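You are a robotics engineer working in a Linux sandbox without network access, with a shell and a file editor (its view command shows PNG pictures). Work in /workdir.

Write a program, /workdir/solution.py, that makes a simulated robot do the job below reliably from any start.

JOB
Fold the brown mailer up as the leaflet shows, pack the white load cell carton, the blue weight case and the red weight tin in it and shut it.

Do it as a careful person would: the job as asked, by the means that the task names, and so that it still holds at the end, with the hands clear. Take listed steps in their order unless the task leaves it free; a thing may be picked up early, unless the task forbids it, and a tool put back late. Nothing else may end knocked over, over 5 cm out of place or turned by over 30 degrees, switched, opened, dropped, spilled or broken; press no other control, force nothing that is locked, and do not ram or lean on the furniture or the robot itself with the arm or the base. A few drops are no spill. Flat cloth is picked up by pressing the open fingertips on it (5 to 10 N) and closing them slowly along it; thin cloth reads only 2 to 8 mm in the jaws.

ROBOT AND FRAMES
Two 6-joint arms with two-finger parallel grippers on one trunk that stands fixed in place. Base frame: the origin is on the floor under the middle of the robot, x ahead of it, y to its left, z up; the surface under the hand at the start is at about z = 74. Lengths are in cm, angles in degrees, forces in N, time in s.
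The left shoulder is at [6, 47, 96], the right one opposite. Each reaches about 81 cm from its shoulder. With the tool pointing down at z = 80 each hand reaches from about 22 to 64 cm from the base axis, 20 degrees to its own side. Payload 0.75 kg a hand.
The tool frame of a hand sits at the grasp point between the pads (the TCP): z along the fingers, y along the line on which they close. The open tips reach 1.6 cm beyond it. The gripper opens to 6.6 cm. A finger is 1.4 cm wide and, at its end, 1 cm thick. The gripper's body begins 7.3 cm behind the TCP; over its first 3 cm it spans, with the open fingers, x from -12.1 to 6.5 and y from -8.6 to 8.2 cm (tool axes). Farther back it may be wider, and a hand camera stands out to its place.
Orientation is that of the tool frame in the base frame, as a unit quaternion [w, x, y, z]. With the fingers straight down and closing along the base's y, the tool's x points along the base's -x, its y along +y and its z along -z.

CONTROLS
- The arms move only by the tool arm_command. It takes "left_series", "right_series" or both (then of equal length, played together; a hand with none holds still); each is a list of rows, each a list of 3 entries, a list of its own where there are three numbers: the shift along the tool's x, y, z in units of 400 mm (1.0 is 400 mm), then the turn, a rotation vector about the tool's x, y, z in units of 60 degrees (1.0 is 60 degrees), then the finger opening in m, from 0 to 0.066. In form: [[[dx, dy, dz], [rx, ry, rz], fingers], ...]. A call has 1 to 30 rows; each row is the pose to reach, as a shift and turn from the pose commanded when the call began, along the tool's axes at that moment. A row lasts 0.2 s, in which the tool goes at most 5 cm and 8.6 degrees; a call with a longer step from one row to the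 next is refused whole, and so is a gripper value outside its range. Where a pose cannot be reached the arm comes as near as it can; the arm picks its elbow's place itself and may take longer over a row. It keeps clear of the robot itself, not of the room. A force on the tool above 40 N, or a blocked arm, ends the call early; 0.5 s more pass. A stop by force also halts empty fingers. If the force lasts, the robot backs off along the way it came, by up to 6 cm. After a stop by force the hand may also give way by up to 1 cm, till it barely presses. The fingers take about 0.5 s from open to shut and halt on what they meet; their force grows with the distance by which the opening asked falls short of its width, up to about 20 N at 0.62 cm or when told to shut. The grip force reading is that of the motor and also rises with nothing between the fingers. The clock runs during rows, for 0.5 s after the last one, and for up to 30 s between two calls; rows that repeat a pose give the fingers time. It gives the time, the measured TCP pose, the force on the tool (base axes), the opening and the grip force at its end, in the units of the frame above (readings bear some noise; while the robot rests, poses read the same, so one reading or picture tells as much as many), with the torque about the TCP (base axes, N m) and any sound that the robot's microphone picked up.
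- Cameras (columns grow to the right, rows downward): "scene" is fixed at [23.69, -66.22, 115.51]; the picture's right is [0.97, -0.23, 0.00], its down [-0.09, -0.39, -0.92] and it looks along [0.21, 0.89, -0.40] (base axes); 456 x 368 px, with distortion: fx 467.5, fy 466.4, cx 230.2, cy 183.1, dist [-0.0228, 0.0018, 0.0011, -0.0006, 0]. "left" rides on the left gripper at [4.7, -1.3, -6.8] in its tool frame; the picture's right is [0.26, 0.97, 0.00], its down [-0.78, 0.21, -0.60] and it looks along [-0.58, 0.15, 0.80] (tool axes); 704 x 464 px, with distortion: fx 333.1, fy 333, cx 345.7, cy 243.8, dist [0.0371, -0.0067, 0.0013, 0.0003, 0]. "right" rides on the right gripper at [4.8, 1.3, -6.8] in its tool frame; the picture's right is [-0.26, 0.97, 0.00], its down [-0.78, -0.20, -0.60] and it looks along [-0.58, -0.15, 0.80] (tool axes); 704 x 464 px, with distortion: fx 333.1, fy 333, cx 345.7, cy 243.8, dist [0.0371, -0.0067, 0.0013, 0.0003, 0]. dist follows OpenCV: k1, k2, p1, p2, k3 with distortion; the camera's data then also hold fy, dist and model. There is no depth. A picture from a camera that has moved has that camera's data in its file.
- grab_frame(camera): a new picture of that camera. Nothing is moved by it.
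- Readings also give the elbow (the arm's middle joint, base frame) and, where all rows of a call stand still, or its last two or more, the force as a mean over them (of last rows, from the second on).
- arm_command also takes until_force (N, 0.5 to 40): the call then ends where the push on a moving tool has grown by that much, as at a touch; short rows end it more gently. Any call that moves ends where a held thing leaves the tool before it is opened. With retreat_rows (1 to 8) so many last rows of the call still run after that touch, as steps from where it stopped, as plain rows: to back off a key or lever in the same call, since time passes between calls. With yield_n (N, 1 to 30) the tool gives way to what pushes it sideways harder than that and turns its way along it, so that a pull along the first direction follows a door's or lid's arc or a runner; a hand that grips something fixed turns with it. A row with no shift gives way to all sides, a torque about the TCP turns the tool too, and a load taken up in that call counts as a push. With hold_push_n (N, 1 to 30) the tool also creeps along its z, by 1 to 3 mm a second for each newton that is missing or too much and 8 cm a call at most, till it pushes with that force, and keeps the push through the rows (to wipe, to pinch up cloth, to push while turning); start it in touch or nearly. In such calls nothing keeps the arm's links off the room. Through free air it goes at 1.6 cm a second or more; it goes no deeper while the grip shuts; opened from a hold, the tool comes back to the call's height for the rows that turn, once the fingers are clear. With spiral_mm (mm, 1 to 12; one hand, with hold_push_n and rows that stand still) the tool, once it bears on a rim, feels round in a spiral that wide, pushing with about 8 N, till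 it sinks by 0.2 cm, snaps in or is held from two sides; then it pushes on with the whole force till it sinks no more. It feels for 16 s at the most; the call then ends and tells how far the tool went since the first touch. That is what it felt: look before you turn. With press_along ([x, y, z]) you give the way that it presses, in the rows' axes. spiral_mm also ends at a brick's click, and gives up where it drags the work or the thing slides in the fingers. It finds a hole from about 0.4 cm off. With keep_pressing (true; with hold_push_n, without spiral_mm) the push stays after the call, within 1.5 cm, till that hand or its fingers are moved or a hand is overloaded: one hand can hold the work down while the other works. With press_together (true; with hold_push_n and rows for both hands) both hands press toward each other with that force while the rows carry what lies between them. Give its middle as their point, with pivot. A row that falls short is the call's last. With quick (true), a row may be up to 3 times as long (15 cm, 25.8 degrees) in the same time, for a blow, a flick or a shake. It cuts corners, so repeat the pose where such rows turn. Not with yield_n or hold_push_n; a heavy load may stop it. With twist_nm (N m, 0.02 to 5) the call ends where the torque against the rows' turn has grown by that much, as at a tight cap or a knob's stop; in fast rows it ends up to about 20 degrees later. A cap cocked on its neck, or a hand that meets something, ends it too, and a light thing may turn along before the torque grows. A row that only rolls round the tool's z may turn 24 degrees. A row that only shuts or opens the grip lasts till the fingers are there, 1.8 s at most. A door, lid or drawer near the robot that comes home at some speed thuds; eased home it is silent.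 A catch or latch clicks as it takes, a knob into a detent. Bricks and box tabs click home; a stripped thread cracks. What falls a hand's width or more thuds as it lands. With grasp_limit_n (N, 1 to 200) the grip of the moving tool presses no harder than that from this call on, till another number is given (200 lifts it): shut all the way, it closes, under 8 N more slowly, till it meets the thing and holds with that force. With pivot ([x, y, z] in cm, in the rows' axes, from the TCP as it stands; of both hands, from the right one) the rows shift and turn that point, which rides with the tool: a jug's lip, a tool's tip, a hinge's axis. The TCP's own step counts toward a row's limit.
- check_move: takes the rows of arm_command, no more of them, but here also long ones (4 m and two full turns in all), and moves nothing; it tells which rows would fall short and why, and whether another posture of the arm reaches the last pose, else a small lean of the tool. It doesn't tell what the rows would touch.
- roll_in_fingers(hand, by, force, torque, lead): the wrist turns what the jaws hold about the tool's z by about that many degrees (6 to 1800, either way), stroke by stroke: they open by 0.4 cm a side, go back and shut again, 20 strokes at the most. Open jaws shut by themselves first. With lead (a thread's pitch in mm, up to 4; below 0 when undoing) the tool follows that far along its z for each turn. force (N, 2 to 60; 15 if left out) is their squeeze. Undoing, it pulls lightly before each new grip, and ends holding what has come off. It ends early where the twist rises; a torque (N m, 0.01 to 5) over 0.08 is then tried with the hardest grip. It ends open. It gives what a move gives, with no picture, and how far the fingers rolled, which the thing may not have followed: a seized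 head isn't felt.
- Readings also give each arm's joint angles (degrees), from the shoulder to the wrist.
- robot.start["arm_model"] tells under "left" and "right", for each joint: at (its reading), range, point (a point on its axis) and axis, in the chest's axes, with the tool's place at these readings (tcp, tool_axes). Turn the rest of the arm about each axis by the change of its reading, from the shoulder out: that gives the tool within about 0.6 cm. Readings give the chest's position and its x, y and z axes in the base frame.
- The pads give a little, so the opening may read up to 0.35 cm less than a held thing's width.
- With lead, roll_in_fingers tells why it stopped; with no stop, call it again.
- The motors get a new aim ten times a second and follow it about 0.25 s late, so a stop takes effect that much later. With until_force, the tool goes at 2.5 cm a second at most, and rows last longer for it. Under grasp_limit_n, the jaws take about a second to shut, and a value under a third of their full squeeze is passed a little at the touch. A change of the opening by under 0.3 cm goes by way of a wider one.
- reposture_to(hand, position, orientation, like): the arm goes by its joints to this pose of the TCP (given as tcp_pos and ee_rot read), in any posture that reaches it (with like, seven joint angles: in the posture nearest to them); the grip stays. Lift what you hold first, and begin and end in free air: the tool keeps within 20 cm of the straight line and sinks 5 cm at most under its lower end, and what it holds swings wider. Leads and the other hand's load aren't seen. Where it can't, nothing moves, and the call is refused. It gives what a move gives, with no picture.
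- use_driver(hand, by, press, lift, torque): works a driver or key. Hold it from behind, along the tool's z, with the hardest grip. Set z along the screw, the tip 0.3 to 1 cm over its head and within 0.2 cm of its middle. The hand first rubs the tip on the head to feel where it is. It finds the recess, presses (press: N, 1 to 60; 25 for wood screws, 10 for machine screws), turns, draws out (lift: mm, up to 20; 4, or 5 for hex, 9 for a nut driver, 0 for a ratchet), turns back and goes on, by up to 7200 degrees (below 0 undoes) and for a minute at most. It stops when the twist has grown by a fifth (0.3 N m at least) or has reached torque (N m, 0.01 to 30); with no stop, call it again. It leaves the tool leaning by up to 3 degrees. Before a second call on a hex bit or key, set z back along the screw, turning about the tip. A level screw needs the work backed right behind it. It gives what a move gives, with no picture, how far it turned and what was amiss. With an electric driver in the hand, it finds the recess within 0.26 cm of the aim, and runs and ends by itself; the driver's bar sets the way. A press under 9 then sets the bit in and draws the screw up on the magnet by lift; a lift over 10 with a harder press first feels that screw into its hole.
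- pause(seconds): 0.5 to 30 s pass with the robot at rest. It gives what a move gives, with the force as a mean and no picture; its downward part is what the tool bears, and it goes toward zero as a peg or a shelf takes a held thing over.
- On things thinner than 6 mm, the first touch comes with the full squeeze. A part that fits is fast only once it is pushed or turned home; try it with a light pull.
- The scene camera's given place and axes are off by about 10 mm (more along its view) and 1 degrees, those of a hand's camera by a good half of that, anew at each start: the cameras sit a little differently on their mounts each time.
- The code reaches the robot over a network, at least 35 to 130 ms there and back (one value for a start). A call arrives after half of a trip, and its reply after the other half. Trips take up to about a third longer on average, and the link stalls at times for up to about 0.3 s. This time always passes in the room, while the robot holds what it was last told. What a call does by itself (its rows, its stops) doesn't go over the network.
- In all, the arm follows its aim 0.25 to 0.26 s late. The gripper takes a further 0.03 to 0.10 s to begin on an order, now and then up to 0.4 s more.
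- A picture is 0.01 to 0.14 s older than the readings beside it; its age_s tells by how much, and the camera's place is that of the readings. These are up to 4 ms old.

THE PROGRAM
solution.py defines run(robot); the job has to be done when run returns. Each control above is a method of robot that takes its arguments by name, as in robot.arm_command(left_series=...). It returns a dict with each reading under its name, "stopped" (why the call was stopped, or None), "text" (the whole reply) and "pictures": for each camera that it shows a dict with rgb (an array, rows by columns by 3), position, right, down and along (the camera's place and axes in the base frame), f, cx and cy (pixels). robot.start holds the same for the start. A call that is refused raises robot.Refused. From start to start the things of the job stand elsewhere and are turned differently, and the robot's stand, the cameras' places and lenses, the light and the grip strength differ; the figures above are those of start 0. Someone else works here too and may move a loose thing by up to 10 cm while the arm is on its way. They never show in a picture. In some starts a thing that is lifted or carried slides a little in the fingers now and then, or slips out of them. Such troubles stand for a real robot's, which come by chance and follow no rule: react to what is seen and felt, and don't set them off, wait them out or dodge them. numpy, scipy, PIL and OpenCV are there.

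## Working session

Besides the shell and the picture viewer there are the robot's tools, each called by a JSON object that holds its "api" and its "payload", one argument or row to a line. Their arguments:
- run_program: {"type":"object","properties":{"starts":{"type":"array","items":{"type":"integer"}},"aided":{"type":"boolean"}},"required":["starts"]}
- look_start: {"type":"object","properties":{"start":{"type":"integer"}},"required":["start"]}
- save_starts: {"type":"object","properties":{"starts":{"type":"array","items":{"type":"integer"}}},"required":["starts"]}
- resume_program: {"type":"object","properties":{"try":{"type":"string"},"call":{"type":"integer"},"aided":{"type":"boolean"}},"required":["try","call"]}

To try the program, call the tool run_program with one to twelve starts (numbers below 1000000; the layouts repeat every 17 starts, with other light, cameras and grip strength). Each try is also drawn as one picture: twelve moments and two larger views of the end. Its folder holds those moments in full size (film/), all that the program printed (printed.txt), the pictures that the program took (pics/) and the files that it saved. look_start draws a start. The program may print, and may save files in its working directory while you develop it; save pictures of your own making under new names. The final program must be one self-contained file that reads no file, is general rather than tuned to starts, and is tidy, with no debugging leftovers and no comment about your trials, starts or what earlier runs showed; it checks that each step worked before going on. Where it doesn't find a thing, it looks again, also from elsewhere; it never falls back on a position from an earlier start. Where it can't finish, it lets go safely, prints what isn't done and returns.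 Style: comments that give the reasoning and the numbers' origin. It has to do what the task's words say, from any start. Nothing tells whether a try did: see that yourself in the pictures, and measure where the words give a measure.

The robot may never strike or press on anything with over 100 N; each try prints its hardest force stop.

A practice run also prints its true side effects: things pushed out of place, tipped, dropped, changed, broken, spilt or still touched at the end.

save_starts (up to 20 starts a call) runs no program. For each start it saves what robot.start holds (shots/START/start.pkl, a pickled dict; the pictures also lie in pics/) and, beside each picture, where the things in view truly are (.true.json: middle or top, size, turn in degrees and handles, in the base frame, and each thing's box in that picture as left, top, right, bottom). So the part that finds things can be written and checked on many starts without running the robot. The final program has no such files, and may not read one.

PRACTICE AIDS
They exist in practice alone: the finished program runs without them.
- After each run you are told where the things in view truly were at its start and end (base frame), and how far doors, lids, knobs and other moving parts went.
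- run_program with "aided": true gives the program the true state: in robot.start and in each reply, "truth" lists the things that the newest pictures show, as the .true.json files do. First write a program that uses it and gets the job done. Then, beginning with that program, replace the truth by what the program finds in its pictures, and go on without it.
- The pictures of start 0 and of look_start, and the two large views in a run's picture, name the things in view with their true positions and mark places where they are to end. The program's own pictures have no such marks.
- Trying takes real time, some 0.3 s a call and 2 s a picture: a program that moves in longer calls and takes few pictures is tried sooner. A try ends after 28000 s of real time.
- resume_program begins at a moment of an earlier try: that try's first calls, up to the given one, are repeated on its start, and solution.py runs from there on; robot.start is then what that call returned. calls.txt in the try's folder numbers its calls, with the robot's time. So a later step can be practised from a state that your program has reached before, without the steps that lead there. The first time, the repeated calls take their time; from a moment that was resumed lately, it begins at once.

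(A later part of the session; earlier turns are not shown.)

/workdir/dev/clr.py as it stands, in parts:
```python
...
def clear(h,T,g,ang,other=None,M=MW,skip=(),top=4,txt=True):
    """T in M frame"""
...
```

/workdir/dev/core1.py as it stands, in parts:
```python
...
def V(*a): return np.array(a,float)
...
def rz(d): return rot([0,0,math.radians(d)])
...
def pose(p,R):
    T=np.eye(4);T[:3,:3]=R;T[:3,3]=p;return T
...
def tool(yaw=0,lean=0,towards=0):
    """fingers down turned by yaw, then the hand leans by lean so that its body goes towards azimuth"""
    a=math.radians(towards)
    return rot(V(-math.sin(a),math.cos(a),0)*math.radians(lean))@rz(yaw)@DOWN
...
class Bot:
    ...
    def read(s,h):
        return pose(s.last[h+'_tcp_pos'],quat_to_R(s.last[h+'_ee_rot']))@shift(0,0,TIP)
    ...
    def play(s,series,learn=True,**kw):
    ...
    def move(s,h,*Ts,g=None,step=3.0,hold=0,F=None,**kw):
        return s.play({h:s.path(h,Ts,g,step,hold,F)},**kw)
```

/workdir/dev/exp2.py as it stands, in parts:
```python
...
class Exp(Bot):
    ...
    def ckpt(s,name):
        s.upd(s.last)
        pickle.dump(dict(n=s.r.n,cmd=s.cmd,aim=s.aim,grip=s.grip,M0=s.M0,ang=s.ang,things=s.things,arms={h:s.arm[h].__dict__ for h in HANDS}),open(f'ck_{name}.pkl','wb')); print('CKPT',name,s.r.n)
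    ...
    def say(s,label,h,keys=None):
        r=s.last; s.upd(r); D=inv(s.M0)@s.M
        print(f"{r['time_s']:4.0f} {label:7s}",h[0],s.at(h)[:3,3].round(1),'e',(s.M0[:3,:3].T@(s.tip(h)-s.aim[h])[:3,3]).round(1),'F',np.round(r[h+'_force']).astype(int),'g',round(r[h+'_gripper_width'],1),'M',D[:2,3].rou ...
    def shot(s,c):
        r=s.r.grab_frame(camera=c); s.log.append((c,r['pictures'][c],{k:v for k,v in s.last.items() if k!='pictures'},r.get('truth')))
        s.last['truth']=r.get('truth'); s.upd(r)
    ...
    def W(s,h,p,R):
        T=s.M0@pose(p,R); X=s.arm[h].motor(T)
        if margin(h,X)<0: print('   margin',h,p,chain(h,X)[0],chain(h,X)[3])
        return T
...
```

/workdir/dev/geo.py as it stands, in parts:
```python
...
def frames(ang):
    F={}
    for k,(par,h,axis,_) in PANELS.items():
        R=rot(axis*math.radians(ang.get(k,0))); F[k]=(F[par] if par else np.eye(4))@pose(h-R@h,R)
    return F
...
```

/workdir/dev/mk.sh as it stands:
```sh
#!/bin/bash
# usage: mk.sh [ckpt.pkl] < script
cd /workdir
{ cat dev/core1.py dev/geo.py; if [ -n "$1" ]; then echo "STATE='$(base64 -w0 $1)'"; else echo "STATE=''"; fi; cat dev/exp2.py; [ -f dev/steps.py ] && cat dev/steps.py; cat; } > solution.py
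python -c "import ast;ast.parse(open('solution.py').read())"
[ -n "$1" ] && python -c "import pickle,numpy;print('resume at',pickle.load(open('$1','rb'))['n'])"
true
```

```bash
cd /workdir; cat > dev/steps.py <<'EOF'
def padpose(b,h,p,R,g,s=1):
    "pose with the lower edge of the pad of finger s (tool y sign) at p"
    return b.W(h,V(*p)-R@V(0,s*g/2,0),R)
def raise_edge(b,h,hinge,az,r,yaw,K,pre=3.0,to=85,lean=25):
    "friction lift; hinge point (x,y), outward azimuth az, radius r"
    n=V(math.cos(math.radians(az)),math.sin(math.radians(az)),0); Z=V(0,0,1); H=V(*hinge,0); Rm=b.M0[:3,:3]
    def P(u,z,l):
        R=tool(yaw,l,az); out=R[:,1]*np.sign(R[:,1]@n); return b.W(h,H+n*u+Z*z+out*0.85,R)
    b.move(h,P(r+0.9,4,0),g=0); b.move(h,P(r+0.9,0.7,0),hold=1)
    b.move(h,P(r+0.9,0,0),step=0.3,hold=1,learn=False,F=V(0,0,-2)); b.say('down',h,K)
    b.move(h,P(r-0.1,0,0),step=0.3,hold=2,learn=False,F=Rm@(-pre*n-2.5*Z)); b.say('in',h,K)
    keys=[(0,r-.1,0,pre),(15,r-.1,0,pre),(30,r-.15,.4,pre),(45,r-.3,.8,pre*.6),(60,r-.8,1,0),(85,r-1.4,1,0),(120,r-1.4,.8,0),(160,r-1.4,0,0)]
    A=np.array(keys); a0=0
    for a1 in [k[0] for k in keys[1:] if k[0]<to]+[to]:
        rows=[]
        for a in np.linspace(a0,a1,int((a1-a0)/3)+1)[1:]:
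            rr,l,f=[np.interp(a,A[:,0],A[:,j]) for j in(1,2,3)]; c,s=math.cos(math.radians(a)),math.sin(math.radians(a))
            rows.append((P(rr*c,rr*s,l*lean),0,-Rm@(n*c+Z*s)*f))
        b.play({h:rows},learn=False); b.say('arc %d'%a1,h,K); a0=a1
    return P
EOF
dev/mk.sh runs/015_start4/ck_held.pkl <<'EOF'
def run(robot):
    b=Exp(robot); h='left'; K='Lwing lid back tuck'; b.shot('left')
    P=raise_edge(b,h,(18.1,7.7),90,4.85,0,K)
    b.move(h,P(3,4,25),P(7,5,25),step=1); b.say('free',h,K); b.shot('left')
    b.ckpt('wing')
EOF
cat > dev/t8.py <<'EOF'
exec(open('dev/clr.py').read())
def nat(lean,towards,spin=0): return tool(towards+180+spin,lean,towards)
H=pose([-2,-2,.8],nat(40,-115))
for flip in (0,180):
  for psi in (0,20):
    G=pose([17.8,10.2,.15],rz(-psi)@tool(flip,90,90))
    print('flip',flip,'psi',psi)
    for bk,l in((0,0),(30,-15),(60,-30),(100,-50),(150,-75)):
        ang=dict(back=bk,lid=l,Lwing=48); T=frames(ang)['Lwing']@G
        print('  ',bk,T[:3,3],clear('left',T,0.3,ang,(H,0),skip=[('tip','Lwing'),('finger','Lwing')],top=3))
print(clear('right',H,0,dict(back=150,lid=-75,Lwing=48),skip=[('tip','base')]))
EOF
python dev/t8.py
```

```text
resume at 17
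flip 0 psi 0
   0 [17.8  9.4  2. ] reach   20 q [-18.  50.  79. -55.  51.  18.] rail/table 3.2 rail/Lwing 6.1 cam/Lwing 6.8
   30 [16.3  9.4  6.5] reach   30 q [-20.  37.  96. -66.  38.  37.] tip/lid 2.4 finger/lid 3.9 tip/tuck 4.6
   60 [13.1  9.4  9.9] reach   20 q [-23.  26. 113. -94.  28.  71.] tip/lid 2.4 finger/lid 3.9 tip/tuck 4.6
   100 [ 7.3  9.4 11.9] reach   24 q [ -31.   18.  133. -151.   35.  136.] tip/lid 2.4 finger/lid 3.9 tip/tuck 4.6
   150 [0.5 9.4 9.7] reach   -3 q [-45.  33. 147. 178.  79. 170.] wrist/stand 1.9 tip/lid 2.4 finger/lid 3.9
flip 0 psi 20
   0 [17.8  9.4  2. ] reach    4 q [-16.  66.  47. -45.  82.   4.] rail/table 2.1 d405/table 4.9 rail/Lwing 5.5
   30 [16.3  9.4  6.5] reach   23 q [-18.  47.  73. -45.  65.  17.] tip/lid 2.1 finger/lid 3.4 tip/tuck 4.5
   60 [13.1  9.4  9.9] reach   38 q [-21.  32.  95. -51.  47.  31.] tip/lid 2.1 finger/lid 3.4 tip/tuck 4.5
   100 [ 7.3  9.4 11.9] reach   17 q [-28.  16. 121. -81.  25.  69.] tip/lid 2.1 finger/lid 3.4 tip/tuck 4.5
   150 [0.5 9.4 9.7] reach    2 q [ -42.   16.  145. -173.   40.  166.] tip/lid 2.1 finger/lid 3.4 tip/tuck 4.5
flip 180 psi 0
   0 [17.8  9.4  2. ] reach   13 q [ -18.   50.   79.  -55.   51. -162.] rail/table 3.2 rail/Lwing 6.1 cam/Lwing 6.6
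   30 [16.3  9.4  6.5] reach   30 q [ -20.   37.   96.  -66.   38. -143.] tip/lid 2.4 finger/lid 3.9 tip/tuck 4.6
   60 [13.1  9.4  9.9] reach   20 q [ -23.   26.  113.  -94.   28. -109.] tip/lid 2.4 finger/lid 3.9 tip/tuck 4.6
   100 [ 7.3  9.4 11.9] reach   24 q [ -31.   18.  133. -151.   35.  -44.] tip/lid 2.4 finger/lid 3.9 tip/tuck 4.6
   150 [0.5 9.4 9.7] reach   -3 q [-45.  33. 147. 178.  79. -10.] d405/table 0.2 wrist/stand 1.9 d405/Lfear 2.1
flip 180 psi 20
   0 [17.8  9.4  2. ] reach   -1 q [ -16.   66.   47.  -45.   82. -176.] rail/table 2.1 cam/table 4.8 rail/Lwing 5.5
   30 [16.3  9.4  6.5] reach   12 q [ -18.   47.   73.  -45.   65. -163.] tip/lid 2.1 finger/lid 3.4 tip/tuck 4.5
   60 [13.1  9.4  9.9] reach   26 q [ -21.   32.   95.  -51.   47. -149.] tip/lid 2.1 finger/lid 3.4 tip/tuck 4.5
   100 [ 7.3  9.4 11.9] reach   17 q [ -28.   16.  121.  -81.   25. -111.] tip/lid 2.1 finger/lid 3.4 tip/tuck 4.5
   150 [0.5 9.4 9.7] reach    2 q [ -42.   16.  145. -173.   40.  -14.] tip/lid 2.1 d405/stand 2.4 finger/lid 3.4
reach   -4 q [ 61.  45.  92.  33.   4. -36.] rail/Rwing -0.1 rail/lid 0.3 finger/lid 1.7 finger/back 1.7
```

{"api": "resume_program", "payload": {
  "try": "runs/015_start4",
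  "call": 17,
  "aided": true
}}

```text
start 4: the program ran to its end; ended at 44 s after 12 calls; force stops 0; side effects: order box is still touched; picture: runs/020_start4/film.png
truly, at the start (base frame, cm): brown mailer middle [34.8, 8.3, 74.1], turned -77.0 degrees; white load cell carton middle [52.6, -9.3, 74.8], turned 161.0 degrees; brown mailer inside top [35.2, 8.4, 74.3], turned -77.0 degrees; blue weight case middle [61.7, -8.8, 74.8], turned 97.0 degrees; red weight tin middle [54.4, -17.0, 74.8], turned -71.0 degrees; brown mailer left back ear middle [40.5, 20.9, 74.1], turned to 0.0 degrees (shut 90.0, open 0.0); brown mailer left outer wall middle [32.1, 19.8, 74.1], turned to -0.0 degrees (shut 90.0, open 0.0); brown mailer left wall top middle [31.4, 22.9, 74.1], turned to 0.0 degrees (shut 90.0, open 0.0); brown mailer back wall middle [43.1, 10.3, 74.1], turned to -0.0 degrees (shut 90.0, open 0.0); brown mailer left inner wall middle [30.6, 26.0, 74.1], turned to 0.0 degrees (shut 90.0, open 0.0); brown mailer left lid wing middle [49.1, 21.8, 74.1], turned to 0.0 degrees (shut 90.0, open 0.0); blue spacer middle [36.5, -29.0, 74.6], turned -86.0 degrees; brown mailer left front ear middle [24.1, 17.1, 74.1], turned to -0.0 degrees (shut 90.0, open 0.0); thumb nut middle [44.0, -29.0, 74.7], turned 0.0 degrees; brown mailer lid middle [51.3, 12.2, 74.1], turned to -0.0 degrees (shut 90.0, open 0.0); brown mailer right inner wall middle [38.9, -9.4, 74.1], turned to 0.0 degrees (shut 90.0, open 0.0)
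truly, at the end (base frame, cm): brown mailer middle [36.6, 7.9, 74.1], turned -84.0 degrees; white load cell carton middle [52.6, -9.3, 74.8], turned 161.0 degrees; blue weight case middle [61.7, -8.8, 74.8], turned 97.0 degrees; red weight tin middle [54.4, -17.0, 74.8], turned -71.0 degrees; brown mailer front wall middle [28.1, 7.0, 74.2], turned to 0.1 degrees (shut 90.0, open 0.0); brown mailer right outer wall middle [37.8, -3.8, 74.1], turned to 0.0 degrees (shut 90.0, open 0.0); brown mailer left lid wing middle [52.4, 19.5, 74.2], turned to 0.6 degrees (shut 90.0, open 0.0); brown mailer right front ear middle [29.4, -3.9, 74.2], turned to 0.0 degrees (shut 90.0, open 0.0); brown mailer back wall middle [45.1, 8.8, 74.1], turned to -0.0 degrees (shut 90.0, open 0.0); brown mailer right wall top middle [38.2, -7.0, 74.2], turned to -0.0 degrees (shut 90.0, open 0.0); brown mailer right back ear middle [46.1, -2.1, 74.2], turned to 0.0 degrees (shut 90.0, open 0.0); brown mailer left outer wall middle [35.3, 19.6, 74.2], turned to 0.2 degrees (shut 90.0, open 0.0); brown mailer right inner wall middle [38.5, -10.2, 74.2], turned to -0.0 degrees (shut 90.0, open 0.0); brown mailer left front ear middle [27.0, 17.9, 74.2], turned to 0.0 degrees (shut 90.0, open 0.0); brown mailer left inner wall middle [34.6, 26.0, 74.2], turned to 0.0 degrees (shut 90.0, open 0.0); brown mailer left wall top middle [35.0, 22.8, 74.2], turned to -0.0 degrees (shut 90.0, open 0.0)
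truly, parts that move: brown mailer left back ear turns from 90 (shut) to 0 (open) degrees: 0 at the start, 0 to 0 on the way, 0 at the end; brown mailer left outer wall turns from 90 (shut) to 0 (open) degrees: -0 at the start, -0 to 0.2 on the way, 0.2 at the end; brown mailer left wall top turns from 90 (shut) to 0 (open) degrees: 0 at the start, 0 to 0 on the way, -0 at the end; brown mailer back wall turns from 90 (shut) to 0 (open) degrees: -0 at the start, -0 to 5.2 on the way, -0 at the end; brown mailer left inner wall turns from 90 (shut) to 0 (open) degrees: 0 at the start, 0 to 0 on the way, 0 at the end; brown mailer left lid wing turns from 90 (shut) to 0 (open) degrees: 0 at the start, 0 to 14.1 on the way, 0.6 at the end; brown mailer left front ear turns from 90 (shut) to 0 (open) degrees: -0 at the start, -0 to -0 on the way, 0 at the end; brown mailer lid turns from 90 (shut) to 0 (open) degrees: -0 at the start, -0 to 2.3 on the way, 0 at the end
  31 down    l [18.1 14.2  0.1] e [-0.  -0.1  0.1] F [-3  1  8] g 0.0 M [-0.  -0.1] 0 0 back=0 Lwing=0 lid=-0
  33 in      l [18.  13.3  0.1] e [-0.1 -0.   0.1] F [-9  9 10] g 0.0 M [-0.  -0.1] 0 0 back=0 Lwing=0 lid=-0
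  35 arc 15  l [18.1 12.9  0.8] e [ 0.  -0.3 -0.4] F [ 2  3 -4] g 0.0 M [ 0.1 -0.1] 0 0 back=1 Lwing=6 lid=0
  36 arc 30  l [18.2 12.5  1.9] e [ 0.1 -0.1 -0.3] F [10  1 -4] g 0.0 M [ 0.1 -0.1] -1 0 back=3 Lwing=13 lid=1
  38 arc 45  l [18.3 12.2  2.5] e [ 0.2  0.5 -0.5] F [10  0 -5] g 0.0 M [ 0.2 -0.2] -2 0 back=5 Lwing=14 lid=2
  40 arc 60  l [18.1 10.3  3.1] e [-0.  -0.2 -0.1] F [0 0 1] g 0.0 M [ 0.3 -0.2] -2 0 back=-0 Lwing=1 lid=0 tuck=-0
  42 arc 85  l [18.1  8.9  3. ] e [-0.   0.1 -0.1] F [-7  4  2] g 0.0 M [ 0.3 -0.2] -2 0 back=-0 Lwing=1 lid=0 tuck=-0
  44 free    l [18.2 15.3  4.6] e [ 0.1 -0.1 -0.1] F [ 7 -3 -4] g 0.0 M [ 0.3 -0.2] -2 0 back=-0 Lwing=1 lid~0 tuck~-0
CKPT wing 29
```

```bash
cd /workdir; ls dev runs; wc -l dev/*.py
```

```text
dev:
base.py
carve.py
clr.py
core0.py
core1.py
exp1.py
exp2.py
exp_common.py
fing.py
fing2.py
fit4.pkl
flat0.py
geo.py
lay.py
mk.sh
mont.py
rect.py
steps.py
t1.py
t2.py
t3.py
t4.py
t5.py
t6.py
t7.py
t8.py
tmp.pkl
top.py

runs:
002_start0
003_start4
004_start4
005_start4
006_start4
007_start4
008_start4
009_start4
010_start4
011_start4
012_start4
013_start4
014_start4
015_start4
016_start4
017_start4
019_start4
020_start4
   30 dev/base.py
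   24 dev/carve.py
   48 dev/clr.py
   80 dev/core0.py
  110 dev/core1.py
   35 dev/exp1.py
   55 dev/exp2.py
   37 dev/exp_common.py
   62 dev/fing.py
   40 dev/fing2.py
   58 dev/flat0.py
   24 dev/geo.py
   30 dev/lay.py
   13 dev/mont.py
   27 dev/rect.py
   20 dev/steps.py
   19 dev/t1.py
   37 dev/t2.py
   17 dev/t3.py
   17 dev/t4.py
   28 dev/t5.py
   16 dev/t6.py
   17 dev/t7.py
   11 dev/t8.py
   17 dev/top.py
  872 total
```

```bash
cd /workdir; cat dev/core1.py dev/geo.py
```

```text
import math
import numpy as np, cv2
from scipy.spatial.transform import Rotation as Rot
HANDS=('left','right')
SIDE={'left':1,'right':-1}
TIP=1.6
DOWN = np.diag([-1.,1,-1])
def V(*a): return np.array(a,float)
def unit(v): v=np.asarray(v,float); return v/np.linalg.norm(v)
def rot(v): return cv2.Rodrigues(np.asarray(v,float))[0]
def rotvec(R): return Rot.from_matrix(R).as_rotvec()
def rx(d): return rot([math.radians(d),0,0])
def ry(d): return rot([0,math.radians(d),0])
def rz(d): return rot([0,0,math.radians(d)])
def quat_to_R(q): return Rot.from_quat([q[1], q[2], q[3], q[0]]).as_matrix()
def pose(p,R):
    T=np.eye(4);T[:3,:3]=R;T[:3,3]=p;return T
def inv(T): return pose(-T[:3,:3].T@T[:3,3],T[:3,:3].T)
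def apply(T,P): return np.asarray(P,float)@T[:3,:3].T+T[:3,3]
def shift(x,y,z): return pose([x,y,z],np.eye(3))
def blend(A,B,s): return pose(A[:3,3]+(B[:3,3]-A[:3,3])*s,A[:3,:3]@rot(rotvec(A[:3,:3].T@B[:3,:3])*s))
def gap(A,B): return np.linalg.norm(A[:3,3]-B[:3,3]),math.degrees(np.linalg.norm(rotvec(A[:3,:3].T@B[:3,:3])))
def tool(yaw=0,lean=0,towards=0):
    """fingers down turned by yaw, then the hand leans by lean so that its body goes towards azimuth"""
    a=math.radians(towards)
    return rot(V(-math.sin(a),math.cos(a),0)*math.radians(lean))@rz(yaw)@DOWN
L1,L2,L3=30.58,30.0,19.97+TIP
def chain(h,T):
    """T: tip pose. returns joint angles, points, axes or None"""
    S=V(6,47*SIDE[h],96); z=T[:3,2]; W=T[:3,3]-L3*z; d=W-S
    r=math.hypot(d[0],d[1]); D=np.linalg.norm(d)
    out=V(d[0],d[1],0)/r; up=V(0,0,1); lat=np.cross(up,out)
    c=min(1,(L1*L1+D*D-L2*L2)/(2*L1*D))
    el=math.atan2(d[2],r)+math.acos(c)
    E=S+L1*(out*math.cos(el)+up*math.sin(el)); f=unit(W-E)
    pit=np.cross(f,z); bend=math.degrees(math.atan2(np.linalg.norm(pit),f@z)); pit=unit(pit)
    roll=math.degrees(math.atan2(np.cross(lat,pit)@f,lat@pit))
    y=T[:3,1]
    spin=math.degrees(math.atan2(np.cross(pit,y)@z,pit@y))
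    q=V(math.degrees(math.atan2(d[1],d[0])),78.7-math.degrees(el),11.3+math.degrees(el-math.asin(f[2])),roll,bend,spin)
    return q,np.array([S,S,E,W,W,W]),np.array([up,lat,lat,f,pit,z]),D
def margin(h,T):
    q,_,_,D=chain(h,T)
    return min(70-q[1],126-q[4],175-abs(q[5]),175-abs(q[3]),q[4]-8,(60.4-D)*10)

def twist(x): return pose(x[3:],rot(x[:3]))
def bend(h,T,dq):
    q,P,A,_=chain(h,T); D=np.eye(4)
    for j in range(6):
        R=rot(A[j]*math.radians(dq[j])); D=D@pose(P[j]-R@P[j],R)
    return D@T
def jac(h,T):
    q,P,A,_=chain(h,T); return np.r_[np.cross(A,T[:3,3]-P).T,A.T]
def joint_diff(h,A,B):
    J=jac(h,A); W=np.diag([1,1,1,20,20,20.]); J=W@J
    e=W@np.r_[B[:3,3]-A[:3,3],rotvec(B[:3,:3]@A[:3,:3].T)]
    return np.degrees(np.linalg.solve(J.T@J+np.eye(6)*0.3,J.T@e))
STIFF=V(43,265,227,10,37,10)
class Arm:
    def __init__(s,h):
        s.h=h; s.off=np.zeros(6); s.base=np.eye(4); s.way=np.zeros(6)
        s.play=V(0.08,0.8,0.3,0.18,0.2,0.18); s.bias=V(0,0.6,-0.2,0,0.2,0)
    def true(s,T): return s.base@bend(s.h,T,s.off)
    def motor(s,T): return bend(s.h,inv(s.base)@T,-s.off)
    def lag(s): return s.bias-s.play*s.way
class Bot:
    def __init__(s, robot):
        s.r=robot; s.last=robot.start; s.arm={h:Arm(h) for h in HANDS}
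        s.cmd={h:s.read(h) for h in HANDS}
        s.grip={h:min(6.6,s.last[h+'_gripper_width']) for h in HANDS}
        s.aim={h:s.read(h) for h in HANDS}
    def read(s,h):
        return pose(s.last[h+'_tcp_pos'],quat_to_R(s.last[h+'_ee_rot']))@shift(0,0,TIP)
    def tip(s,h): return s.arm[h].true(s.read(h))
    def play(s,series,learn=True,**kw):
        n=max(len(v) for v in series.values())
        for i in range(0,n,30):
            args={};cmds={}
            for h,v in series.items():
                a=s.arm[h]; B=inv(s.cmd[h]@shift(0,0,-TIP)); rows=[]; cmds[h]=[s.cmd[h]]
                for k in range(i,min(n,i+30)):
                    T,g,F=v[min(k,len(v)-1)]
                    a.way=np.clip(a.way+joint_diff(h,s.aim[h],T)/0.1,-1,1); s.aim[h]=T
                    X=a.motor(T); dq=-a.lag()
                    if F is not None: dq=dq+np.degrees(jac(h,X)[:3].T@F/100/STIFF)
                    X=bend(h,X,dq)
                    d,t=gap(cmds[h][-1]@shift(0,0,-TIP),X@shift(0,0,-TIP)); X=blend(cmds[h][-1],X,min(1,4.8/max(d,1e-6),8.4/max(t,1e-6)))
                    cmds[h].append(X); D=B@X@shift(0,0,-TIP); s.grip[h]=g
                    rows.append([(D[:3,3]/40).tolist(),(np.degrees(rotvec(D[:3,:3]))/60).tolist(),float(np.clip(g/100,0,0.066))])
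                args[h+'_series']=rows
            s.last=s.r.arm_command(**args,**kw)
            for h in series: s.cmd[h]=cmds[h][-1]
            extra=[l for l in s.last['text'].split('\n') if not l.startswith(('left_','right_','chest','time','left joints','right joints','stops so far')) and "as much as was asked" not in l]
            if extra: print('   !!',[e[:170] for e in extra])
            if s.last['stopped'] or any('out of reach' in l for l in extra):
                for h in series: s.cmd[h]=s.read(h); s.aim[h]=s.tip(h)
                return False
        if learn:
            for h in series:
                a=s.arm[h]; e=joint_diff(h,s.cmd[h],s.read(h))
                a.bias+=0.6*(e-a.lag())
        return True
    def path(s,h,Ts,g=None,step=3.0,hold=0,F=None):
        g=s.grip[h] if g is None else g; A=s.aim[h]; rows=[]
        for B in Ts:
            d,a=gap(A,B); n=max(1,int(math.ceil(max(d/step,a/min(6.5,step*5)))))
            rows+=[(blend(A,B,k/n),g,F) for k in range(1,n+1)]; A=B
        return rows+[rows[-1]]*hold
    def move(s,h,*Ts,g=None,step=3.0,hold=0,F=None,**kw):
        return s.play({h:s.path(h,Ts,g,step,hold,F)},**kw)
CARD=0.3
def _both(half): return half+[(x,-y) for x,y in half[::-1]]
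def _panels():
    ear=[(5.9,8.5),(5.9,13.2),(6.3,13.65),(9.6,13.65),(11.0,11.05),(11.15,8.5)]
    P={'base':(None,(0,0),(1,0),_both([(-5.65,8.82),(5.65,8.82)])),
       'front':('base',(-5.65,0),(-1,0),_both([(-5.65,8.5),(-11.35,8.5),(-11.35,1.05),(-10.6,0.75)])),
       'back':('base',(5.65,0),(1,0),_both([(5.65,8.5),(11.42,8.5)])),
       'lid':('back',(11.42,0),(1,0),_both([(11.42,7.7),(22.35,7.7)])),
       'tuck':('lid',(22.35,0),(1,0),_both([(22.35,7.25),(25.3,7.25),(26.2,7.07),(26.93,6.58),(27.42,5.85),(27.6,4.95)]))}
    for n,s in (('L',1),('R',-1)):
        side={'fear':('front',8.5,[(-x,y) for x,y in ear]),'bear':('back',8.5,ear),
              'outer':('base',8.82,[(-5.78,8.82),(-5.78,14.65),(5.78,14.65),(5.78,8.82)]),
              'top':(n+'outer',14.65,[(-5.35,14.65),(-5.35,15.3),(5.35,15.3),(5.35,14.65)]),
              'inner':(n+'top',15.3,[(-5.35,15.3),(-5.05,20.78),(5.05,20.78),(5.35,15.3)]),
              'wing':('lid',7.7,[(11.7,7.7),(11.75,8.35),(12.1,9.1),(12.7,10.05),(14.2,11.3),(16.25,12.55),(20,12.55),(21.75,7.7)])}
        for k,(par,y,poly) in side.items(): P[n+k]=(par,(0,s*y),(0,s),[(a,s*b) for a,b in poly])
    return {k:(par,V(*h,CARD/2),np.cross(V(*n,0),V(0,0,1)),np.array(poly,float)) for k,(par,h,n,poly) in P.items()}
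PANELS=_panels()
def frames(ang):
    F={}
    for k,(par,h,axis,_) in PANELS.items():
        R=rot(axis*math.radians(ang.get(k,0))); F[k]=(F[par] if par else np.eye(4))@pose(h-R@h,R)
    return F
def spot(ang,k,x,y,z=CARD/2): return apply(frames(ang)[k],V(x,y,z))
```

```bash
cd /workdir; cat dev/exp2.py dev/steps.py dev/mk.sh dev/clr.py dev/mont.py
```

```text
import pickle,base64
np.set_printoptions(suppress=True,linewidth=170,precision=2)
CAL={'left':([0.48,-0.1,-0.64-0.25,-1.23,2.44,-0.71],[-0.21,0.14,-0.29,0.53,-0.11,-0.08-0.2]),'right':([0.54,0.63,-0.71-0.12,-1.22,-1.33,1.99],[0.46,-0.11,-0.46,-0.54,0.17,0.27])}
NAMES={'front wall':'front','back wall':'back','lid':'lid','tuck flap':'tuck'}
for _n,_s in(('L','left'),('R','right')):
    NAMES.update({_s+' '+a:_n+b for a,b in(('front ear','fear'),('back ear','bear'),('outer wall','outer'),('wall top','top'),('inner wall','inner'),('lid wing','wing'))})
def nat(lean,towards,spin=0): return tool(towards+180+spin,lean,towards)
class Count:
    def __init__(s,r,n): s.r=r; s.n=n; s.start=r.start
    def __getattr__(s,k):
        def f(**kw): s.n+=1; return getattr(s.r,k)(**kw)
        return f
class Exp(Bot):
    def __init__(s,robot):
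        st=pickle.loads(base64.b64decode(STATE)) if STATE else {}
        super().__init__(Count(robot,st.pop('n',0))); s.M=np.eye(4); s.tilt=0; s.ang={}; s.things={}; s.log=[]
        for h in HANDS:
            dq,bb=CAL[h]; s.arm[h].off=V(*dq); s.arm[h].base=shift(35,0,74)@twist(np.r_[np.radians(bb[:3]),bb[3:]])@shift(-35,0,-74); s.aim[h]=s.tip(h)
        for h,d in st.pop('arms',{}).items(): s.arm[h].__dict__.update(d)
        s.upd(robot.start); s.M0=s.M.copy(); s.__dict__.update(st)
    def ckpt(s,name):
        s.upd(s.last)
        pickle.dump(dict(n=s.r.n,cmd=s.cmd,aim=s.aim,grip=s.grip,M0=s.M0,ang=s.ang,things=s.things,arms={h:s.arm[h].__dict__ for h in HANDS}),open(f'ck_{name}.pkl','wb')); print('CKPT',name,s.r.n)
    def upd(s,r):
        for t in r.get('truth') or []:
            s.things[t['name']]=t
            if t['name']=='brown mailer': s.M=pose([*t['centre'][:2],74],rz(t['yaw']+90)); s.tilt=t['tilt']
            elif 'now' in t and t['name'][13:] in NAMES: s.ang[NAMES[t['name'][13:]]]=t['now']
        s.seen={NAMES.get(t['name'][13:]) for t in r.get('truth') or []}
    def sync(s): s.upd(s.last); s.M0=s.M.copy()
    def at(s,h): return inv(s.M0)@s.tip(h)
    def say(s,label,h,keys=None):
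        r=s.last; s.upd(r); D=inv(s.M0)@s.M
        print(f"{r['time_s']:4.0f} {label:7s}",h[0],s.at(h)[:3,3].round(1),'e',(s.M0[:3,:3].T@(s.tip(h)-s.aim[h])[:3,3]).round(1),'F',np.round(r[h+'_force']).astype(int),'g',round(r[h+'_gripper_width'],1),'M',D[:2,3].round(1),round(math.degrees(math.atan2(D[1,0],D[0,0]))),s.tilt,' '.join(f"{k}{'=' if k in s.seen else '~'}{v:.0f}" for k,v in s.ang.items() if (abs(v)>1 if keys is None else k in keys.split())))
    def shot(s,c):
        r=s.r.grab_frame(camera=c); s.log.append((c,r['pictures'][c],{k:v for k,v in s.last.items() if k!='pictures'},r.get('truth')))
        s.last['truth']=r.get('truth'); s.upd(r)
    def wait(s,t):
        while t>0: s.last=s.r.pause(seconds=min(30,t)); t-=30
    def W(s,h,p,R):
        T=s.M0@pose(p,R); X=s.arm[h].motor(T)
        if margin(h,X)<0: print('   margin',h,p,chain(h,X)[0],chain(h,X)[3])
        return T
    def go(s,h,p,R,**kw): return s.move(h,s.W(h,p,R),**kw)
    def via(s,h,pts,**kw): return s.move(h,*[s.W(h,p,R) for p,R in pts],**kw)
    def settle(s,h,tol=0.12):
        for _ in range(3):
            if gap(s.tip(h),s.aim[h])[0]<tol: break
            s.move(h,s.aim[h],hold=1)
    def hold(s,h,p,R,f=12,g=0,z=0.3):
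        low=min((R@V(x,y,0))[2] for x in(-.7,.7) for y in(-.9-g/2,.9+g/2))
        s.go(h,[*p,z-low+5],R,g=g); s.go(h,[*p,z-low+0.8],R,hold=1)
        s.go(h,[*p,z-low],R,step=0.3,hold=2,F=V(0,0,-f),learn=False); s.say('hold',h,'')
    def up(s,h,d=6,**kw): s.move(h,shift(0,0,d)@s.aim[h],step=1.5,**kw)
    def save(s): pickle.dump(s.log,open('log.pkl','wb'))
def padpose(b,h,p,R,g,s=1):
    "pose with the lower edge of the pad of finger s (tool y sign) at p"
    return b.W(h,V(*p)-R@V(0,s*g/2,0),R)
def raise_edge(b,h,hinge,az,r,yaw,K,pre=3.0,to=85,lean=25):
    "friction lift; hinge point (x,y), outward azimuth az, radius r"
    n=V(math.cos(math.radians(az)),math.sin(math.radians(az)),0); Z=V(0,0,1); H=V(*hinge,0); Rm=b.M0[:3,:3]
    def P(u,z,l):
        R=tool(yaw,l,az); out=R[:,1]*np.sign(R[:,1]@n); return b.W(h,H+n*u+Z*z+out*0.85,R)
    b.move(h,P(r+0.9,4,0),g=0); b.move(h,P(r+0.9,0.7,0),hold=1)
    b.move(h,P(r+0.9,0,0),step=0.3,hold=1,learn=False,F=V(0,0,-2)); b.say('down',h,K)
    b.move(h,P(r-0.1,0,0),step=0.3,hold=2,learn=False,F=Rm@(-pre*n-2.5*Z)); b.say('in',h,K)
    keys=[(0,r-.1,0,pre),(15,r-.1,0,pre),(30,r-.15,.4,pre),(45,r-.3,.8,pre*.6),(60,r-.8,1,0),(85,r-1.4,1,0),(120,r-1.4,.8,0),(160,r-1.4,0,0)]
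    A=np.array(keys); a0=0
    for a1 in [k[0] for k in keys[1:] if k[0]<to]+[to]:
        rows=[]
        for a in np.linspace(a0,a1,int((a1-a0)/3)+1)[1:]:
            rr,l,f=[np.interp(a,A[:,0],A[:,j]) for j in(1,2,3)]; c,s=math.cos(math.radians(a)),math.sin(math.radians(a))
            rows.append((P(rr*c,rr*s,l*lean),0,-Rm@(n*c+Z*s)*f))
        b.play({h:rows},learn=False); b.say('arc %d'%a1,h,K); a0=a1
    return P
#!/bin/bash
# usage: mk.sh [ckpt.pkl] < script
cd /workdir
{ cat dev/core1.py dev/geo.py; if [ -n "$1" ]; then echo "STATE='$(base64 -w0 $1)'"; else echo "STATE=''"; fi; cat dev/exp2.py; [ -f dev/steps.py ] && cat dev/steps.py; cat; } > solution.py
python -c "import ast;ast.parse(open('solution.py').read())"
[ -n "$1" ] && python -c "import pickle,numpy;print('resume at',pickle.load(open('$1','rb'))['n'])"
true
exec(open('/workdir/dev/core1.py').read()); exec(open('/workdir/dev/geo.py').read())
np.set_printoptions(suppress=True,linewidth=170,precision=1)
from scipy.spatial import cKDTree
def boxpts(x0,x1,y0,y1,d0,d1,sp=1.0):
    g=[np.linspace(a,b,int(abs(b-a)/sp)+2) for a,b in((x0,x1),(y0,y1),(-d0,-d1))]
    G=np.stack(np.meshgrid(*g,indexing='ij'),-1); m=np.ones(G.shape[:3],bool); m[1:-1,1:-1,1:-1]=False
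    return G[m]
_c={}
def gripper(g):
    if g in _c: return _c[g]
    parts={}
    f=[]
    for d in np.arange(0,8.6,0.5):
        o=max(0.9,np.interp(d,[0,2,4,6,8.5],[.1,1,1.9,2.5,2.7])); w=np.interp(d,[0,.5,7,8.5],[.7,.7,2.8,2.3])
        for s in(1,-1):
            for y in np.linspace(0,o,3):
                for x in np.linspace(-w,w,5): f.append((x,s*(g/2+y),-d))
    f=np.array(f); parts['tip']=f[f[:,2]>-1.2]; parts['finger']=f[f[:,2]<=-1.2]
    parts['rail']=boxpts(-2.8,2.8,-7.8,7.8,8.6,12)
    parts['d405']=np.r_[boxpts(-11.5,-7,-2.3,2.3,10.5,15.3),boxpts(-7,-3,-1.5,1.5,12,14.5)]
    parts['cam']=np.r_[boxpts(4.6,6.6,-2.3,2.3,8.6,11),boxpts(3,4.6,-1.5,1.5,9.5,10.4)]
    parts['wrist']=boxpts(-3.5,3.5,-3.5,3.5,12,25,1.5)
    _c[g]=parts; return parts
def polydist(P,poly):
    a=poly[None];b=np.roll(poly,-1,0)[None];p=P[:,None,:2];e=b-a
    t=np.clip(((p-a)*e).sum(-1)/(e*e).sum(-1),0,1); d=np.linalg.norm(p-a-t[...,None]*e,axis=-1).min(1)
    cr=((a[...,1]>p[...,1])!=(b[...,1]>p[...,1]))&(p[...,0]<a[...,0]+(p[...,1]-a[...,1])*e[...,0]/(e[...,1]+1e-12))
    d[cr.sum(1)%2==1]=0
    return np.hypot(d,P[:,2]-CARD/2)-CARD/2
MW=pose([36,8,74],np.eye(3))
def clear(h,T,g,ang,other=None,M=MW,skip=(),top=4,txt=True):
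    """T in M frame"""
    out=[]; F=frames(ang); parts=dict(gripper(g)); 
    q,Pj,_,D=chain(h,M@T); E=apply(inv(M),Pj[2]); Wr=apply(inv(M),Pj[3])
    for n,P in parts.items():
        P=apply(T,P); Pw=apply(M,P)
        if n not in('tip','finger'):
            out.append((P[:,2].min(),n,'table'))
            out.append((np.hypot(np.maximum(Pw[:,0]-18,0),np.maximum(Pw[:,2]-83,0)).min(),n,'stand'))
            out.append((np.hypot(np.maximum(Pw[:,1]+16,0),np.maximum(Pw[:,2]-79.2,0)).min(),n,'kit'))
        for k,(_,_,_,poly) in PANELS.items():
            if (n,k) in skip or k in skip or (n in('tip','finger') and F[k][2,2]>0.999 and F[k][2,3]<.1): continue
            out.append((polydist(apply(inv(F[k]),P),poly).min(),n,k))
        if other is not None:
            To,go=other; out.append((cKDTree(apply(To,np.concatenate(list(gripper(go).values())))).query(P)[0].min(),n,'hand'))
    out.sort()
    if not txt: return out,margin(h,M@T)
    return f"reach {margin(h,M@T):4.0f} q {q.round()} "+' '.join(f'{a}/{b} {d:.1f}' for d,a,b in out[:top])
import sys,glob,cv2,numpy as np
def mont(ims,cols,scale=1.0,out='pics/m.png'):
    ims=[cv2.resize(i,None,fx=scale,fy=scale,interpolation=cv2.INTER_AREA if scale<1 else cv2.INTER_CUBIC) for i in ims]
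    H=max(i.shape[0] for i in ims);W=max(i.shape[1] for i in ims)
    rows=(len(ims)+cols-1)//cols; M=np.zeros((H*rows,W*cols,3),np.uint8)
    for k,i in enumerate(ims): M[k//cols*H:k//cols*H+i.shape[0],k%cols*W:k%cols*W+i.shape[1]]=i
    cv2.imwrite(out,M)
if __name__=='__main__':
    cols=int(sys.argv[1]);sc=float(sys.argv[2]); fs=sys.argv[3:]
    ims=[]
    for f in fs:
        i=cv2.imread(f); cv2.putText(i,f.split('/')[-1][:-4],(3,14),0,0.5,(0,255,255),1); ims.append(i)
    mont(ims,cols,sc)
```

```bash
cd /workdir; ls runs/020_start4 runs/020_start4/* start0 start0/pics shots/4 shots/4/pics; cat runs/020_start4/printed.txt; tail -30 solution.py
```

```text
runs/020_start4/calls.txt
runs/020_start4/ck_wing.pkl
runs/020_start4/film.png
runs/020_start4/printed.txt
runs/020_start4/solution.py

runs/020_start4:
calls.txt
ck_wing.pkl
film
film.png
pics
printed.txt
solution.py

runs/020_start4/film:
00_25s.png
01_25s.png
02_31s.png
03_31s.png
04_31s.png
05_36s.png
06_36s.png
07_42s.png
08_42s.png
09_42s.png
10_44s.png
11_44s.png

runs/020_start4/pics:
024_left.json
024_left.png
038_left.json
038_left.png

shots/4:
pics
start.pkl

shots/4/pics:
000_left.json
000_left.png
000_left.true.json
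000_right.json
000_right.png
000_right.true.json
000_scene.json
000_scene.png
000_scene.true.json

start0:
pics

start0/pics:
000_left.json
000_left.png
000_right.json
000_right.png
000_scene.json
000_scene.png
  31 down    l [18.1 14.2  0.1] e [-0.  -0.1  0.1] F [-3  1  8] g 0.0 M [-0.  -0.1] 0 0 back=0 Lwing=0 lid=-0
  33 in      l [18.  13.3  0.1] e [-0.1 -0.   0.1] F [-9  9 10] g 0.0 M [-0.  -0.1] 0 0 back=0 Lwing=0 lid=-0
  35 arc 15  l [18.1 12.9  0.8] e [ 0.  -0.3 -0.4] F [ 2  3 -4] g 0.0 M [ 0.1 -0.1] 0 0 back=1 Lwing=6 lid=0
  36 arc 30  l [18.2 12.5  1.9] e [ 0.1 -0.1 -0.3] F [10  1 -4] g 0.0 M [ 0.1 -0.1] -1 0 back=3 Lwing=13 lid=1
  38 arc 45  l [18.3 12.2  2.5] e [ 0.2  0.5 -0.5] F [10  0 -5] g 0.0 M [ 0.2 -0.2] -2 0 back=5 Lwing=14 lid=2
  40 arc 60  l [18.1 10.3  3.1] e [-0.  -0.2 -0.1] F [0 0 1] g 0.0 M [ 0.3 -0.2] -2 0 back=-0 Lwing=1 lid=0 tuck=-0
  42 arc 85  l [18.1  8.9  3. ] e [-0.   0.1 -0.1] F [-7  4  2] g 0.0 M [ 0.3 -0.2] -2 0 back=-0 Lwing=1 lid=0 tuck=-0
  44 free    l [18.2 15.3  4.6] e [ 0.1 -0.1 -0.1] F [ 7 -3 -4] g 0.0 M [ 0.3 -0.2] -2 0 back=-0 Lwing=1 lid~0 tuck~-0
CKPT wing 29
        low=min((R@V(x,y,0))[2] for x in(-.7,.7) for y in(-.9-g/2,.9+g/2))
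        s.go(h,[*p,z-low+5],R,g=g); s.go(h,[*p,z-low+0.8],R,hold=1)
        s.go(h,[*p,z-low],R,step=0.3,hold=2,F=V(0,0,-f),learn=False); s.say('hold',h,'')
    def up(s,h,d=6,**kw): s.move(h,shift(0,0,d)@s.aim[h],step=1.5,**kw)
    def save(s): pickle.dump(s.log,open('log.pkl','wb'))
def padpose(b,h,p,R,g,s=1):
    "pose with the lower edge of the pad of finger s (tool y sign) at p"
    return b.W(h,V(*p)-R@V(0,s*g/2,0),R)
def raise_edge(b,h,hinge,az,r,yaw,K,pre=3.0,to=85,lean=25):
    "friction lift; hinge point (x,y), outward azimuth az, radius r"
    n=V(math.cos(math.radians(az)),math.sin(math.radians(az)),0); Z=V(0,0,1); H=V(*hinge,0); Rm=b.M0[:3,:3]
    def P(u,z,l):
        R=tool(yaw,l,az); out=R[:,1]*np.sign(R[:,1]@n); return b.W(h,H+n*u+Z*z+out*0.85,R)
    b.move(h,P(r+0.9,4,0),g=0); b.move(h,P(r+0.9,0.7,0),hold=1)
    b.move(h,P(r+0.9,0,0),step=0.3,hold=1,learn=False,F=V(0,0,-2)); b.say('down',h,K)
    b.move(h,P(r-0.1,0,0),step=0.3,hold=2,learn=False,F=Rm@(-pre*n-2.5*Z)); b.say('in',h,K)
    keys=[(0,r-.1,0,pre),(15,r-.1,0,pre),(30,r-.15,.4,pre),(45,r-.3,.8,pre*.6),(60,r-.8,1,0),(85,r-1.4,1,0),(120,r-1.4,.8,0),(160,r-1.4,0,0)]
    A=np.array(keys); a0=0
    for a1 in [k[0] for k in keys[1:] if k[0]<to]+[to]:
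        rows=[]
        for a in np.linspace(a0,a1,int((a1-a0)/3)+1)[1:]:
            rr,l,f=[np.interp(a,A[:,0],A[:,j]) for j in(1,2,3)]; c,s=math.cos(math.radians(a)),math.sin(math.radians(a))
            rows.append((P(rr*c,rr*s,l*lean),0,-Rm@(n*c+Z*s)*f))
        b.play({h:rows},learn=False); b.say('arc %d'%a1,h,K); a0=a1
    return P
def run(robot):
    b=Exp(robot); h='left'; K='Lwing lid back tuck'; b.shot('left')
    P=raise_edge(b,h,(18.1,7.7),90,4.85,0,K)
    b.move(h,P(3,4,25),P(7,5,25),step=1); b.say('free',h,K); b.shot('left')
    b.ckpt('wing')
```

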